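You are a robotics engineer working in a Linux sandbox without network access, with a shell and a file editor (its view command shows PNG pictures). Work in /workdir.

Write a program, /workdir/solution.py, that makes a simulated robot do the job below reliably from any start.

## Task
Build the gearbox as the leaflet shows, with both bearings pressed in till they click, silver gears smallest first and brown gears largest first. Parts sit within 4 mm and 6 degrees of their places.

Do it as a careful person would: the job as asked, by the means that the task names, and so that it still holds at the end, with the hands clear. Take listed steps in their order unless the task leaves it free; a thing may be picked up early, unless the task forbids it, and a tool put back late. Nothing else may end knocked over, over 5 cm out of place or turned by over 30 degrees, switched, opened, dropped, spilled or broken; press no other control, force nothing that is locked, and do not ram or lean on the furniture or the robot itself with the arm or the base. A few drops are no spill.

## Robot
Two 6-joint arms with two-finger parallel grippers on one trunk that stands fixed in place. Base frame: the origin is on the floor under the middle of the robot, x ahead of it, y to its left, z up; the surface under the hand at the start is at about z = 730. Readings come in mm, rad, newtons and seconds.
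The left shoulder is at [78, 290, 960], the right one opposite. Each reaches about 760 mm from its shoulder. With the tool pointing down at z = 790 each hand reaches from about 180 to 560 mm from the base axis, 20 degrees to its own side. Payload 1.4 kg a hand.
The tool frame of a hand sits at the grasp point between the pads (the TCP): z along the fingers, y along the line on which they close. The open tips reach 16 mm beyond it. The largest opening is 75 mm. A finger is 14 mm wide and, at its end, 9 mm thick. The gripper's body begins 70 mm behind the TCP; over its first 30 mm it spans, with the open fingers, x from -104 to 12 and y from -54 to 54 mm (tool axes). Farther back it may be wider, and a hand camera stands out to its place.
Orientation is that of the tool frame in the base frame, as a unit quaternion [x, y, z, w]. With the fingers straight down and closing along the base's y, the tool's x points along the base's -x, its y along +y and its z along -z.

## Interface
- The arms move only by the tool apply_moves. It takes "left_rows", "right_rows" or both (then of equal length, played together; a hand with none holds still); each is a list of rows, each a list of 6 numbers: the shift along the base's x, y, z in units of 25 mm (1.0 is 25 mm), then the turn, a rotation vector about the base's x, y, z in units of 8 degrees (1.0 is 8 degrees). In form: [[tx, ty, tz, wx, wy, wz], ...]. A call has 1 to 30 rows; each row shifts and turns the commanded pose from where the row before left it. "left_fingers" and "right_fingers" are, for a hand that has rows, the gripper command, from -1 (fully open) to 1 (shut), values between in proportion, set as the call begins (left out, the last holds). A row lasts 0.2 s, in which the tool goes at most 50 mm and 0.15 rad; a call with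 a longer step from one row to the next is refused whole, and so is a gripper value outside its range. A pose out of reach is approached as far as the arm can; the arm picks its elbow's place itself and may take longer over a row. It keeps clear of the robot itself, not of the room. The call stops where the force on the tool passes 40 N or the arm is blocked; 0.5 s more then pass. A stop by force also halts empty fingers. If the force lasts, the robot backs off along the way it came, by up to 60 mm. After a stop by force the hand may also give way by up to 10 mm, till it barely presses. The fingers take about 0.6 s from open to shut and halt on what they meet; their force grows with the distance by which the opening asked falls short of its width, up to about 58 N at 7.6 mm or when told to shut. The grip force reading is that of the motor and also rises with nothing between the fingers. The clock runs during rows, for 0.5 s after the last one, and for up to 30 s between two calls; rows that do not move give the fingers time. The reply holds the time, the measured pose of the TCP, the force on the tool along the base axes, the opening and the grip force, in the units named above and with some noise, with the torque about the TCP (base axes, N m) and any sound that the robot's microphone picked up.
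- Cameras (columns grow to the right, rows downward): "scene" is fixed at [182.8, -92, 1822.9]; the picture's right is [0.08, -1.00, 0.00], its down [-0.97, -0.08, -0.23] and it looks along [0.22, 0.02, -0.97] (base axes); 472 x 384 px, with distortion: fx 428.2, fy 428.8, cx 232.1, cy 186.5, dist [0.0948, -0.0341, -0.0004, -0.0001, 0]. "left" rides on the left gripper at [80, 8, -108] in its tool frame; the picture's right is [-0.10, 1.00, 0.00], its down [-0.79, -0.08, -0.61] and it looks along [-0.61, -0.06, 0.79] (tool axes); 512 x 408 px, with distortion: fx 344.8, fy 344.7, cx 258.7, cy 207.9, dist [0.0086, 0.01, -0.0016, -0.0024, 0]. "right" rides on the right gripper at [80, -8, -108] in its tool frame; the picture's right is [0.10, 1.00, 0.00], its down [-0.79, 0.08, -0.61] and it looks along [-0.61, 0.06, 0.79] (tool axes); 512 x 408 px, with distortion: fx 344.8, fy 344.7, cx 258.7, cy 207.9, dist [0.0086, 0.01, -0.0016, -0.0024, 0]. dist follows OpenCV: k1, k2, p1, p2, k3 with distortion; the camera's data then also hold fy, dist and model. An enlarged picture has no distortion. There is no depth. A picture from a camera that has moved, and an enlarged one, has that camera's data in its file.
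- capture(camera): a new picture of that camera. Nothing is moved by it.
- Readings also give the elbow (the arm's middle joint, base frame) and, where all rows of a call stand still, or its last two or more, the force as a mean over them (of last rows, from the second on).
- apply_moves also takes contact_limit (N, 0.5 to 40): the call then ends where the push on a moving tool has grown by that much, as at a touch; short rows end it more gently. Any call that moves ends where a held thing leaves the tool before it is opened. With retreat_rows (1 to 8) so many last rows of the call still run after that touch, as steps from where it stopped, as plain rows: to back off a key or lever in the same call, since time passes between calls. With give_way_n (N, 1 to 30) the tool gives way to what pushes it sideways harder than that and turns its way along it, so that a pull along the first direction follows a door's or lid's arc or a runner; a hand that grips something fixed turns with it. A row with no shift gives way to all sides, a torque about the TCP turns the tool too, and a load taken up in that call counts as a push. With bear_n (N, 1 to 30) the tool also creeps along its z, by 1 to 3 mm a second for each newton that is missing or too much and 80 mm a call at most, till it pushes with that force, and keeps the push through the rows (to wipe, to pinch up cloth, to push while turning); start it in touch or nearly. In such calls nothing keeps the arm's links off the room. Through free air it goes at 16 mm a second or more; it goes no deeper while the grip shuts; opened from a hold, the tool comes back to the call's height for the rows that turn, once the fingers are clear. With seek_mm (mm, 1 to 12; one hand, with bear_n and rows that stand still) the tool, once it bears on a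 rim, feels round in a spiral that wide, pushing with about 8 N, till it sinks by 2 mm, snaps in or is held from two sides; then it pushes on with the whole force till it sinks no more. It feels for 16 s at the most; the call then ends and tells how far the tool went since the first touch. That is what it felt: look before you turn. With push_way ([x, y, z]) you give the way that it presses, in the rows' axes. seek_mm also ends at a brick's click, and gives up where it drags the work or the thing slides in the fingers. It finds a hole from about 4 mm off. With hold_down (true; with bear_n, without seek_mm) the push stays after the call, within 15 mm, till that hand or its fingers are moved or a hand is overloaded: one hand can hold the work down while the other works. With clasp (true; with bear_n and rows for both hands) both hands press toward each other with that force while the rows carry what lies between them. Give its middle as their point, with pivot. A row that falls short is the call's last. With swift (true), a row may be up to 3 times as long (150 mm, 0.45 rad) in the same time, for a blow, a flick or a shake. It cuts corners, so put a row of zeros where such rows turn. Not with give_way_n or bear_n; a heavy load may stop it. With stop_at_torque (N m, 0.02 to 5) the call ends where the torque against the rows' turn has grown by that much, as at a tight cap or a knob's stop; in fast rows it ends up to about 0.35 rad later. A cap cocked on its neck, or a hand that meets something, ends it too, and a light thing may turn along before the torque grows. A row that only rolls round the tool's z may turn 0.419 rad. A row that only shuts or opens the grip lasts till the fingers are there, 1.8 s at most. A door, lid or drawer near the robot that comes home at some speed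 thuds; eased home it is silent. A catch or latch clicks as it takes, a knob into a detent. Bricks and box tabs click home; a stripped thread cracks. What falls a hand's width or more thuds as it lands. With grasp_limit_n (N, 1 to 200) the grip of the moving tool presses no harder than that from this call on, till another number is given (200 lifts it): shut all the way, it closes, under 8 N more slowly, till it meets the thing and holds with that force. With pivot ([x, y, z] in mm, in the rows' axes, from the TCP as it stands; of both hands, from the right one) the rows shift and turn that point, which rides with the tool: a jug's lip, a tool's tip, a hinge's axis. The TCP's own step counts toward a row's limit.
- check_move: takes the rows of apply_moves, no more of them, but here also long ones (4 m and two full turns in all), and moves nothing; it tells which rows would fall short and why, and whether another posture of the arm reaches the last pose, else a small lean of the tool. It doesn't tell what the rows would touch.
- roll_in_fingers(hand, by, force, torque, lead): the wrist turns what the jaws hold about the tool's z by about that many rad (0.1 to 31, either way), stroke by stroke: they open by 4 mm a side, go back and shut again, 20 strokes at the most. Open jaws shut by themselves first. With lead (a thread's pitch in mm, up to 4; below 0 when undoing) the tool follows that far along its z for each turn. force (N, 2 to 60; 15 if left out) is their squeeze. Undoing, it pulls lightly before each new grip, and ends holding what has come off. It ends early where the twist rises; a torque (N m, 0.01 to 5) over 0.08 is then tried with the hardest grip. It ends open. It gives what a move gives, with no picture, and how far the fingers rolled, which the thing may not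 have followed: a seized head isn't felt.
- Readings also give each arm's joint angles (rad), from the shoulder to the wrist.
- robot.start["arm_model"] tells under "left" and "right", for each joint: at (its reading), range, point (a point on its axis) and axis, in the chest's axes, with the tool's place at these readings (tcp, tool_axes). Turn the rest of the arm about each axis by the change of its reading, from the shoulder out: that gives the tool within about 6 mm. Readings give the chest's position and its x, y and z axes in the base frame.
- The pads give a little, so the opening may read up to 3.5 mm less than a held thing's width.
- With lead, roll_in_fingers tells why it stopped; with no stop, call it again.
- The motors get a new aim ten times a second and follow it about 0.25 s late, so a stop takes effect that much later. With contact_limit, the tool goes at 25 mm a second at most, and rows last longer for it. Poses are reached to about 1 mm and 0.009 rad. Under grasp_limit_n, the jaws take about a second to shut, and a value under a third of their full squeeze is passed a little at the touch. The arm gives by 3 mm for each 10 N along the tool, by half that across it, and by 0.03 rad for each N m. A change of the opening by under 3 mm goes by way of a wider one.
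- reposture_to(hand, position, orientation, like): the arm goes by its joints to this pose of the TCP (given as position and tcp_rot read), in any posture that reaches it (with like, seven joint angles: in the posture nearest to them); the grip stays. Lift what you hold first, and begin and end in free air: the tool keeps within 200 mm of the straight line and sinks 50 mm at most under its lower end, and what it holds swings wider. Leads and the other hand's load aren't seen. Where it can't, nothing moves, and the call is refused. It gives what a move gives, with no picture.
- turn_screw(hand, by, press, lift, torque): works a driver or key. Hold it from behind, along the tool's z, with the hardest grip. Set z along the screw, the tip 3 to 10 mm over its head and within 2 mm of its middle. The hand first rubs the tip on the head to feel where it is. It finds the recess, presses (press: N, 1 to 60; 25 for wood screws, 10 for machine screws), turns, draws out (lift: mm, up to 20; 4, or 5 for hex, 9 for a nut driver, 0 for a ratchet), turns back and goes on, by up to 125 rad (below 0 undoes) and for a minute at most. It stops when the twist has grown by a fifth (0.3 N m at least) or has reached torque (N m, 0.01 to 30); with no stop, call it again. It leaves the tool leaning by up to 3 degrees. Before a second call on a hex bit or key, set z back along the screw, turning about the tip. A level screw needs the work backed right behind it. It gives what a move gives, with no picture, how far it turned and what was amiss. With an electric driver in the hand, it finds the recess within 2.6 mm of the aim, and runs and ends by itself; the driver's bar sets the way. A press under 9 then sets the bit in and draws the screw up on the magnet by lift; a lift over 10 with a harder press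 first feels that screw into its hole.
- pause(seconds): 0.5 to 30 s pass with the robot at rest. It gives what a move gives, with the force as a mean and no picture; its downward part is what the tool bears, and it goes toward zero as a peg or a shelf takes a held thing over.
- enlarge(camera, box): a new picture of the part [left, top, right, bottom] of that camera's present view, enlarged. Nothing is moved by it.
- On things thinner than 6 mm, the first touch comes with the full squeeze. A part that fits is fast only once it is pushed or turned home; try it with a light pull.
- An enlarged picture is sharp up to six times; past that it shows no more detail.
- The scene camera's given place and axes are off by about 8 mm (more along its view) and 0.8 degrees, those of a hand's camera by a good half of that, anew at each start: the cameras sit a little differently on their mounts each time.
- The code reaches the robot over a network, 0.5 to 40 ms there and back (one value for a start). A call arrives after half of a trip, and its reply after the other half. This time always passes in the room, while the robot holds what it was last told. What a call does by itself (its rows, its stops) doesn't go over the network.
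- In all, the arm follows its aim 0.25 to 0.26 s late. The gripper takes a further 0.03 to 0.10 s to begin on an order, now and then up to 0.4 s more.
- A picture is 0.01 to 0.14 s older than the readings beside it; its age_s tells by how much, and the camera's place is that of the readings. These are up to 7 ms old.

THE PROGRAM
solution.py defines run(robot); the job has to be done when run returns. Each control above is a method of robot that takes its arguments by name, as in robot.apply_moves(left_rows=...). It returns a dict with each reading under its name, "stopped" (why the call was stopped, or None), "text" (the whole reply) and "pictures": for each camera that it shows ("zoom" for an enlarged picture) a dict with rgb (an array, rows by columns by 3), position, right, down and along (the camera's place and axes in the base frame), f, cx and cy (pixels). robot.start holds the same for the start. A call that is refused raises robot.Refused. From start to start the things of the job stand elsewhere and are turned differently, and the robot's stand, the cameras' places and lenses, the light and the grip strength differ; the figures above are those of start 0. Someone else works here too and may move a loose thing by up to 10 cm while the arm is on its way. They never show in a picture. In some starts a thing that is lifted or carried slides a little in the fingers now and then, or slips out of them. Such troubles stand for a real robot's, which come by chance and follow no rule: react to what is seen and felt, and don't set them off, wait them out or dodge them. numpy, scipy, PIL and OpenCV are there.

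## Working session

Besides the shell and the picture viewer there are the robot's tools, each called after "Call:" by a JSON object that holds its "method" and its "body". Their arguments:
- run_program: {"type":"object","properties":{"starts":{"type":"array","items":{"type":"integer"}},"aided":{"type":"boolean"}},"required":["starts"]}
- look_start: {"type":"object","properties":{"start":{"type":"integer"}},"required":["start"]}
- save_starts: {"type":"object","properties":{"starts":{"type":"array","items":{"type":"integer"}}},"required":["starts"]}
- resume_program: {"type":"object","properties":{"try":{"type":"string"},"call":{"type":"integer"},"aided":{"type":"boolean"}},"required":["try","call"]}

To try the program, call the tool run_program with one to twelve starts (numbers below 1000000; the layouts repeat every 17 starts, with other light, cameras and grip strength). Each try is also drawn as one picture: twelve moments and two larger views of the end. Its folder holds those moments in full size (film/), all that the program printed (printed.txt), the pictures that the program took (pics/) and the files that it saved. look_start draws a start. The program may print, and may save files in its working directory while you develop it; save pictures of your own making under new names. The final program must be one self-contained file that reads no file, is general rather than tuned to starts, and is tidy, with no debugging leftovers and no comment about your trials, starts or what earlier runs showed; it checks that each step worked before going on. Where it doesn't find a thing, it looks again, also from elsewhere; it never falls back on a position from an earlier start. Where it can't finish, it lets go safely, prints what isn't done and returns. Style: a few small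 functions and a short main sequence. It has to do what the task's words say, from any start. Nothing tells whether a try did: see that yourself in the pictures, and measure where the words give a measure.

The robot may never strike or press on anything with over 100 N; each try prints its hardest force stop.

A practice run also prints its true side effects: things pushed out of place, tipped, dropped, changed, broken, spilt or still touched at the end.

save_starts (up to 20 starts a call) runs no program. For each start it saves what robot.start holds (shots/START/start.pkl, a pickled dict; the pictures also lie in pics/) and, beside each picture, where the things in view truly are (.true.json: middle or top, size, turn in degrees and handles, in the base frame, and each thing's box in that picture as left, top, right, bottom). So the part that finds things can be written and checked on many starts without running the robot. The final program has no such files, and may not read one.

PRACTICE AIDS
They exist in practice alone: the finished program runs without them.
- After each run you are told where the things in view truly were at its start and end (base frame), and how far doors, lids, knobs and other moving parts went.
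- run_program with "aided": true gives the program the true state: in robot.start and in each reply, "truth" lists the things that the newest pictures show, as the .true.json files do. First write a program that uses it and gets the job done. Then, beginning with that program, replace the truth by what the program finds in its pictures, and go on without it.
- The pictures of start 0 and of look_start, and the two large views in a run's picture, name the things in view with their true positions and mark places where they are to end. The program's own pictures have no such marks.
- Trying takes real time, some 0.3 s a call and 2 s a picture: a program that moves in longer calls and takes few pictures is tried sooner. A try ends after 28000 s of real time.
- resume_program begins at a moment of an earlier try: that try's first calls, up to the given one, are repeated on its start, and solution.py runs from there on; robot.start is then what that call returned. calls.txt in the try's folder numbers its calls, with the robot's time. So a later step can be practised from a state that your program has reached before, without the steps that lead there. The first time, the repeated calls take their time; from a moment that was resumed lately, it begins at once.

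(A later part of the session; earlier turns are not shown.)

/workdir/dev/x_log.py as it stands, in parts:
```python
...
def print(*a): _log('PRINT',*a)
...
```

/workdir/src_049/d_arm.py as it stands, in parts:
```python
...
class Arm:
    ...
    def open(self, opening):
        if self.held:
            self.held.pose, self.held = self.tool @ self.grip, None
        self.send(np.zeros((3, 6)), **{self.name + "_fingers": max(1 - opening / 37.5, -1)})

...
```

View /workdir/runs/049_start203/film.png

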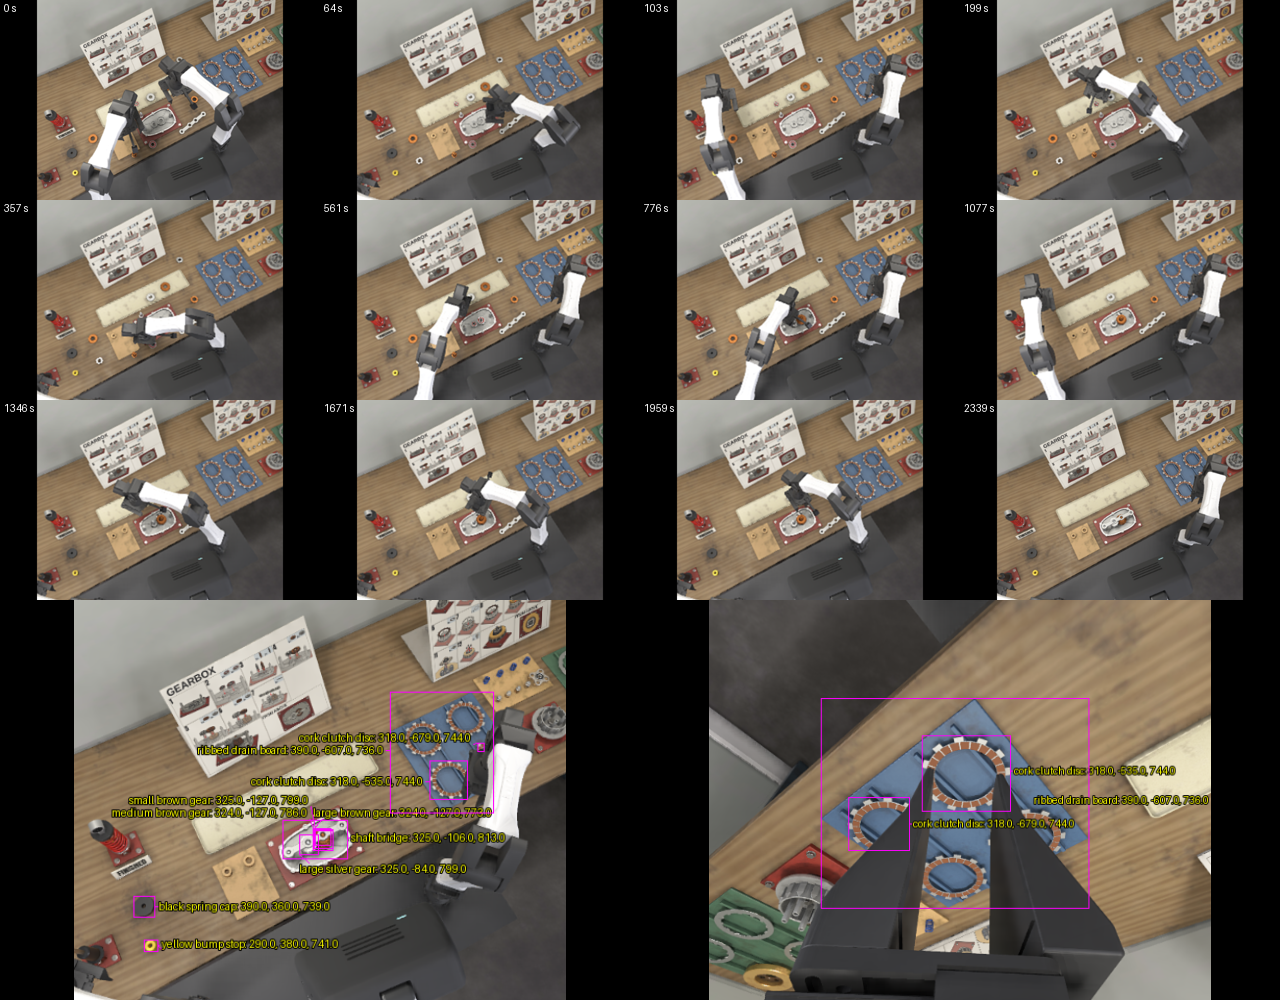

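```bash
cd /workdir/runs/049_start203; ls pics | wc -l; ls pics | sed -n '1,8p'; ls pics | tail -4; awk '$2>850 && $2<2000 {printf "%s:%d%s ", $1, $2, substr($4,1,1)}' calls.txt | fold -w 220 | head -30
```

```text
744
000_left.json
000_left.png
000_right.json
000_right.png
000_scene.json
000_scene.png
005_zoom.json
005_zoom.png
997_zoom.json
997_zoom.png
999_zoom.json
999_zoom.png
460:855a 461:859a 462:860p 463:860e 464:861e 465:865a 466:866p 467:868a 468:874a 469:874e 470:877a 471:877e 472:878a 473:878e 474:879a 475:879e 476:881a 477:885a 478:887a 479:889p 480:889e 481:895a 482:898a 483:899p 484:
901a 485:902p 486:902e 487:913a 488:915p 489:915e 490:928a 491:930p 492:930e 493:940a 494:941p 495:941e 496:954a 497:955p 498:955e 499:967a 500:968p 501:968e 502:977a 503:978p 504:979e 505:987a 506:988p 507:988e 508:997a
 509:998p 510:998e 511:1007a 512:1008p 513:1008e 514:1014a 515:1015p 516:1015e 517:1020e 518:1023a 519:1024p 520:1024e 521:1030a 522:1031p 523:1031e 524:1038a 525:1042a 526:1043p 527:1043e 528:1050a 529:1051p 530:1051e 5
31:1061a 532:1065a 533:1066p 534:1066e 535:1073a 536:1076a 537:1077p 538:1077e 539:1085a 540:1089a 541:1090p 542:1090e 543:1097a 544:1098p 545:1098e 546:1109a 547:1110p 548:1110e 549:1121a 550:1122p 551:1122e 552:1129a 5
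53:1130p 554:1130e 555:1139a 556:1140p 557:1140e 558:1148a 559:1149p 560:1149e 561:1156a 562:1157p 563:1157e 564:1166a 565:1168p 566:1168e 567:1175a 568:1178a 569:1180p 570:1180e 571:1187a 572:1188p 573:1188e 574:1198a 5
75:1199p 576:1199e 577:1208a 578:1213a 579:1214p 580:1214e 581:1221e 582:1229a 583:1230p 584:1230e 585:1230e 586:1233a 587:1234p 588:1234e 589:1234e 590:1234e 591:1241a 592:1242p 593:1243a 594:1247a 595:1247e 596:1249p 5
97:1251a 598:1252a 599:1253p 600:1255a 601:1256p 602:1256e 603:1267a 604:1268p 605:1268e 606:1281a 607:1282p 608:1282e 609:1293a 610:1294p 611:1294e 612:1307a 613:1308p 614:1308e 615:1321a 616:1322p 617:1322e 618:1332a 6
19:1333p 620:1333e 621:1345a 622:1346p 623:1346e 624:1355a 625:1356p 626:1357e 627:1368a 628:1369p 629:1369e 630:1374a 631:1375p 632:1375e 633:1382a 634:1383p 635:1383e 636:1391a 637:1392p 638:1392e 639:1398a 640:1402a 6
41:1403p 642:1403e 643:1409a 644:1410p 645:1410e 646:1420a 647:1423a 648:1424p 649:1424e 650:1431a 651:1434a 652:1435p 653:1436e 654:1444a 655:1447a 656:1449p 657:1449e 658:1458a 659:1459p 660:1459e 661:1470a 662:1471p 6
63:1471e 664:1479a 665:1480p 666:1480e 667:1490a 668:1491p 669:1492e 670:1499a 671:1500p 672:1500e 673:1510a 674:1511p 675:1511e 676:1517a 677:1519p 678:1519e 679:1527a 680:1528p 681:1528e 682:1536a 683:1540a 684:1541p 6
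85:1541e 686:1549a 687:1550p 688:1550e 689:1557a 690:1558p 691:1558e 692:1570a 693:1575a 694:1576p 695:1576e 696:1583e 697:1590a 698:1591p 699:1591e 700:1591e 701:1594a 702:1595p 703:1595e 704:1595e 705:1596e 706:1602a 7
07:1603p 708:1605a 709:1609a 710:1609e 711:1610p 712:1612a 713:1614a 714:1615p 715:1618a 716:1619p 717:1619e 718:1631a 719:1632p 720:1632e 721:1645a 722:1646p 723:1646e 724:1656a 725:1658p 726:1658e 727:1670a 728:1671p 7
29:1671e 730:1685a 731:1686p 732:1686e 733:1695a 734:1696p 735:1696e 736:1706a 737:1707p 738:1707e 739:1717a 740:1718p 741:1718e 742:1727a 743:1728p 744:1728e 745:1735a 746:1736p 747:1736e 748:1743a 749:1744p 750:1744e 7
51:1750a 752:1751p 753:1751e 754:1757a 755:1762a 756:1765p 757:1765e 758:1771a 759:1772p 760:1772e 761:1781a 762:1784a 763:1785p 764:1785e 765:1793a 766:1797a 767:1798p 768:1798e 769:1806a 770:1810a 771:1811p 772:1811e 7
73:1818a 774:1819p 775:1819e 776:1827a 777:1828p 778:1828e 779:1838a 780:1839p 781:1839e 782:1848a 783:1849p 784:1849e 785:1858a 786:1859p 787:1859e 788:1869a 789:1870p 790:1870e 791:1878a 792:1879p 793:1879e 794:1887a 7
95:1888p 796:1888e 797:1895a 798:1899a 799:1900p 800:1900e 801:1907a 802:1908p 803:1908e 804:1915a 805:1916p 806:1916e 807:1927a 808:1932a 809:1933p 810:1933e 811:1939e 812:1945a 813:1946p 814:1946e 815:1947e 816:1949a 8
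17:1950p 818:1950e 819:1951e 820:1951e 821:1958a 822:1959p 823:1960a 824:1965a 825:1965e 826:1967a 827:1967e 828:1970a 829:1970e 830:1972a 831:1972e 832:1974a 833:1978a 834:1979a 835:1980p 836:1980e 837:1989a 838:1990p 8
39:1995a 840:1997a 841:1998a 842:1998a 843:1999a 
```

```bash
cd /workdir/runs/049_start203; cat > /workdir/dev/mont.py <<'E'
import sys,cv2,numpy as np
ims=[]
for n in sys.argv[2:]:
    im=cv2.imread(f'{sys.argv[1]}/pics/{int(n)+1:03d}_zoom.png'); im=cv2.resize(im,(400,320)); cv2.putText(im,n,(5,25),0,0.8,(0,255,255),2); ims.append(im)
while len(ims)%4: ims.append(0*ims[0])
cv2.imwrite('/workdir/dev/t.png',np.vstack([np.hstack(ims[i:i+4]) for i in range(0,len(ims),4)]))
E
python3 /workdir/dev/mont.py . 475 480 486 489 492 495 498 580 581 585 590 595 602 696 700 710 717 811 820 831
```

```text
[ WARN:0@0.018] global loadsave.cpp:275 findDecoder imread_('./pics/476_zoom.png'): can't open/read file: check file path/integrity
Traceback (most recent call last):
  File "/workdir/dev/mont.py", line 4, in <module>
    im=cv2.imread(f'{sys.argv[1]}/pics/{int(n)+1:03d}_zoom.png'); im=cv2.resize(im,(400,320)); cv2.putText(im,n,(5,25),0,0.8,(0,255,255),2); ims.append(im)
                                                                     ~~~~~~~~~~^^^^^^^^^^^^^^
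cv2.error: OpenCV(4.12.0) /io/opencv/modules/imgproc/src/resize.cpp:4208: error: (-215:Assertion failed) !ssize.empty() in function 'resize'
```

View /workdir/dev/t.png

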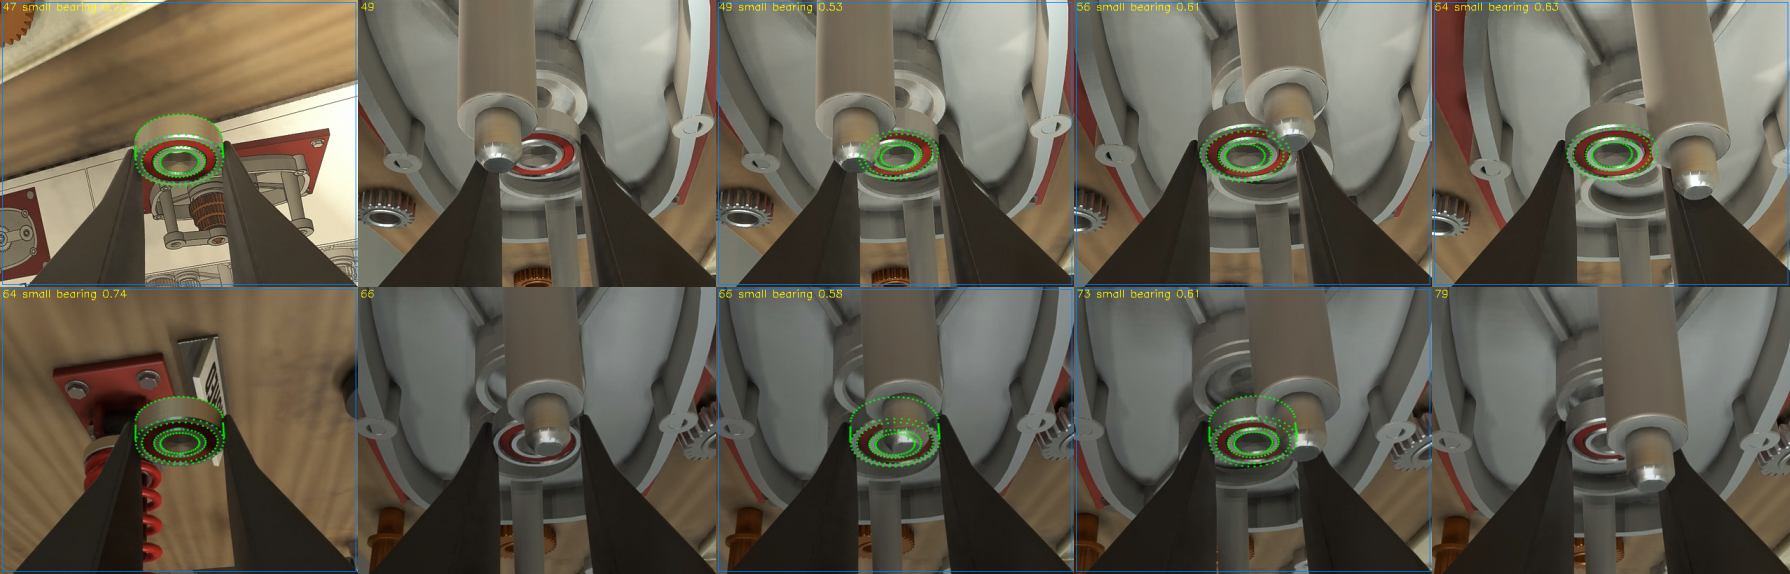

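```bash
cd /workdir/runs/049_start203; ls pics | grep png | sed 's/_zoom.png//' | sort -n | awk '$1>465 && $1<500' | tr '\n' ' '; echo; ls pics | grep -c zoom.png; grep -c enlarge calls.txt; cat > /workdir/dev/mont.py <<'E'
import sys,cv2,glob,os,numpy as np
d=sys.argv[1]
calls=[l.split()[0] for l in open(d+'/calls.txt') if 'enlarge' in l]
files=sorted(glob.glob(d+'/pics/*_zoom.png'),key=lambda f:int(os.path.basename(f).split('_')[0]))
assert len(calls)==len(files),(len(calls),len(files))
m=dict(zip(calls,files)); ims=[]
for n in sys.argv[2:]:
    im=cv2.resize(cv2.imread(m[n]),(400,320)); cv2.putText(im,n,(5,25),0,0.8,(0,255,255),2); ims.append(im)
while len(ims)%4: ims.append(0*ims[0])
cv2.imwrite('/workdir/dev/t203.png',np.vstack([np.hstack(ims[i:i+4]) for i in range(0,len(ims),4)]))
E
python3 /workdir/dev/mont.py . 475 480 486 489 492 495 498 580 581 585 590 595 602 696 700 710 717 811 820 831 && echo ok
```

```text
468 470 472 477 481 483 484 486 488 490 492 494 496 498 
369
369
ok
```

View /workdir/dev/t203.png

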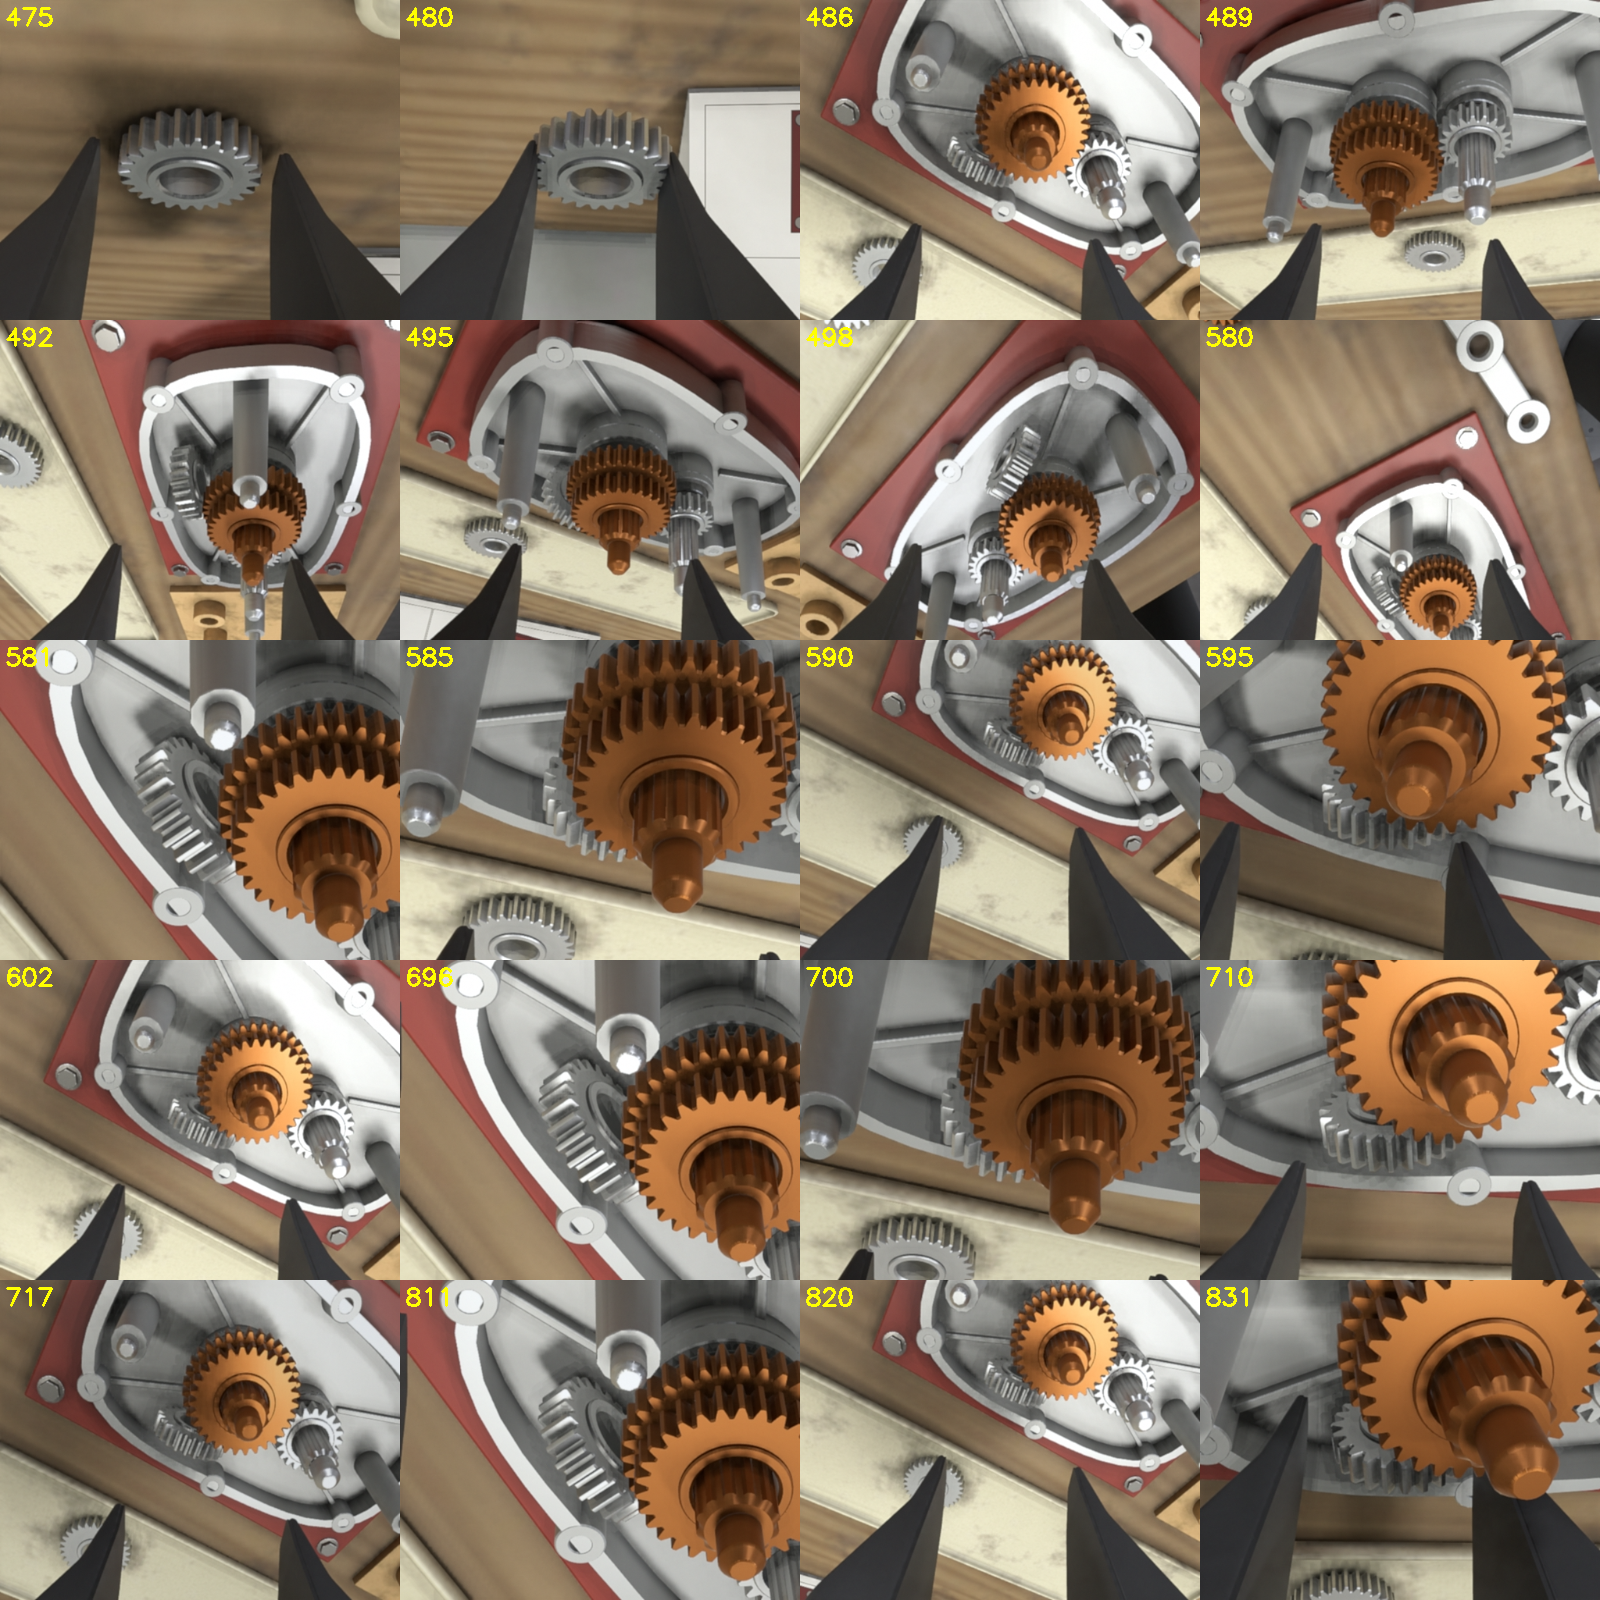

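```bash
cd /workdir/runs; python3 - <<'E'
import glob
for d in sorted(glob.glob('04[89]_start*')):
    c=[l.split() for l in open(d+'/calls.txt')]
    ev=[]
    for i in range(3,len(c)):
        dt=float(c[i][1])-float(c[i-1][1]); 
        if c[i][3]=='pause' and (1.35<dt<1.75 if c[i-1][3]=='apply_moves' else True):
            ev.append(f"{c[i][0]}:{''.join(x[3][0] for x in c[i-4:i])}(+{float(c[i-1][1])-float(c[i-2][1]):.1f},{dt:.1f})")
    msgs=[l.strip()[14:] for l in open(d+'/printed.txt') if l.startswith('Trying')]
    print(d[-3:],ev,msgs)
E
```

```text
194 ['259:eape(+0.0,1.8)'] ['the brown shaft is not where it should be.']
195 ['361:apap(+1.0,1.5)'] ['the left arm did not get where it was sent.']
196 [] []
197 [] []
198 [] []
199 ['216:aeae(+0.0,1.7)', '553:eaaa(+1.3,1.5)'] ['the fingers did not get down round the silver shaft.', 'the bridge is not where it should be.']
200 ['270:eaaa(+1.5,1.5)'] ['the brown shaft is not where it should be.']
201 ['112:aeae(+0.1,1.7)', '136:aeae(+0.0,1.7)'] ['the fingers did not get down round the medium brown gear.', 'the fingers did not get down round the medium brown gear.']
202 ['408:paae(+0.0,1.8)'] ['the small silver gear is not where it should be.']
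203 ['483:peaa(+2.4,1.5)', '596:paae(+0.0,1.9)', '711:paae(+0.0,1.8)'] ['the medium silver gear is not where it should be.', 'the medium silver gear is not where it should be.', 'the medium silver gear is not where it should be.']
204 ['204:paae(+0.1,1.8)'] ['the large bearing is not where it should be.']
205 [] []
206 ['110:aape(+0.1,1.8)', '132:aape(+0.0,1.8)'] ['the large silver gear is not where it should be.', 'the large silver gear is not where it should be.']
207 ['526:paae(+0.0,1.8)'] ['the bridge is not where it should be.']
208 ['359:paae(+0.0,1.8)'] ['the small silver gear is not where it should be.']
209 ['101:paae(+0.1,1.8)', '283:aeae(+0.1,1.7)', '494:aeaa(+2.1,1.5)'] ['the small bearing is not where it should be.', 'the fingers did not get down round the silver shaft.', 'the fingers did not shut on the medium brown gear alone.']
210 ['151:eaea(+2.1,1.5)'] ['the small bearing did not go in.']
```

```bash
cd /workdir/runs; python3 - <<'E'
import glob,os,cv2,numpy as np
ev=[('048_start199',553),('049_start200',270),('048_start194',259),('049_start206',110),('049_start206',132)]
rows=[]
for d,n in ev:
    calls=[int(l.split()[0]) for l in open(d+'/calls.txt') if 'enlarge' in l]
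    files=sorted(glob.glob(d+'/pics/*_zoom.png'),key=lambda f:int(os.path.basename(f).split('_')[0]))
    k=max(i for i,c in enumerate(calls) if c<n); ims=[]
    for i in (k-1,k,k+1,k+2):
        im=cv2.resize(cv2.imread(files[i]),(350,280)); cv2.putText(im,f'{d[-3:]}:{calls[i]}',(5,22),0,0.7,(0,255,255),2); ims.append(im)
    rows.append(np.hstack(ims))
cv2.imwrite('/workdir/dev/tev.png',np.vstack(rows))
E
cd /workdir; cmp solution.py dev/final_049.py && echo final-in-place
```

```text
final-in-place
```

View /workdir/dev/tev.png

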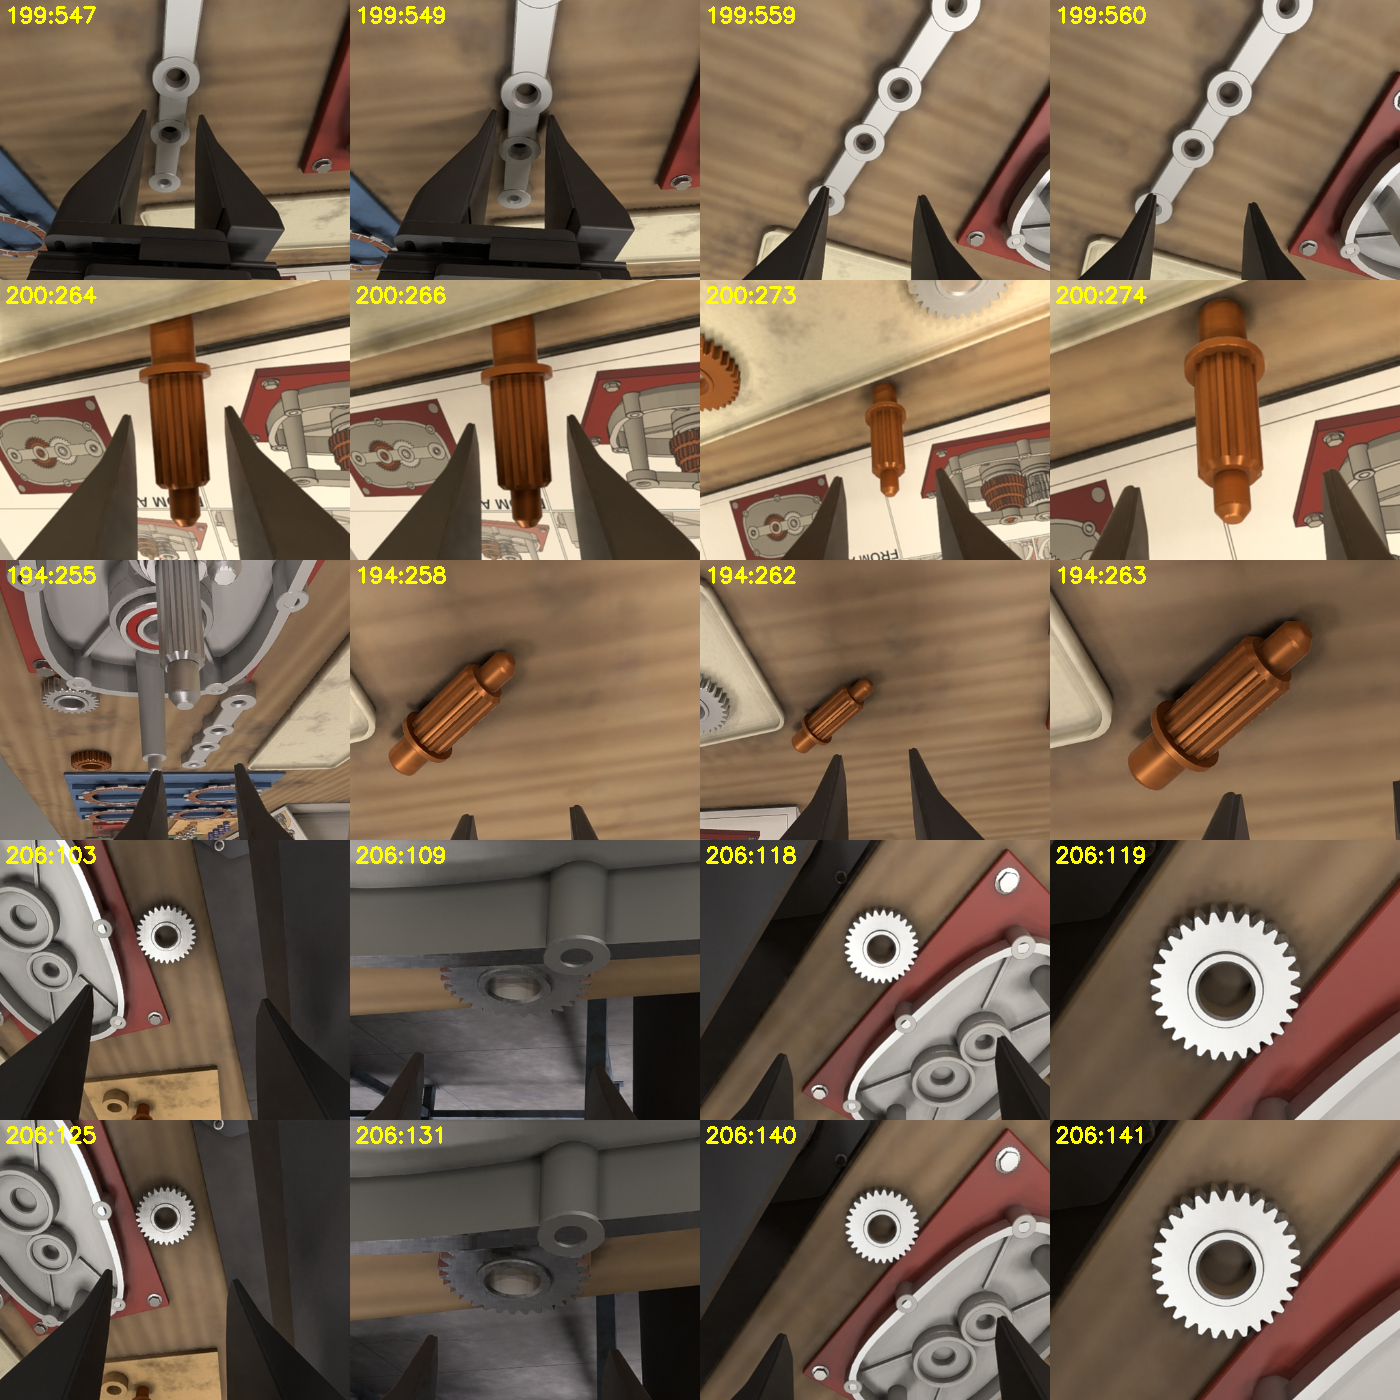

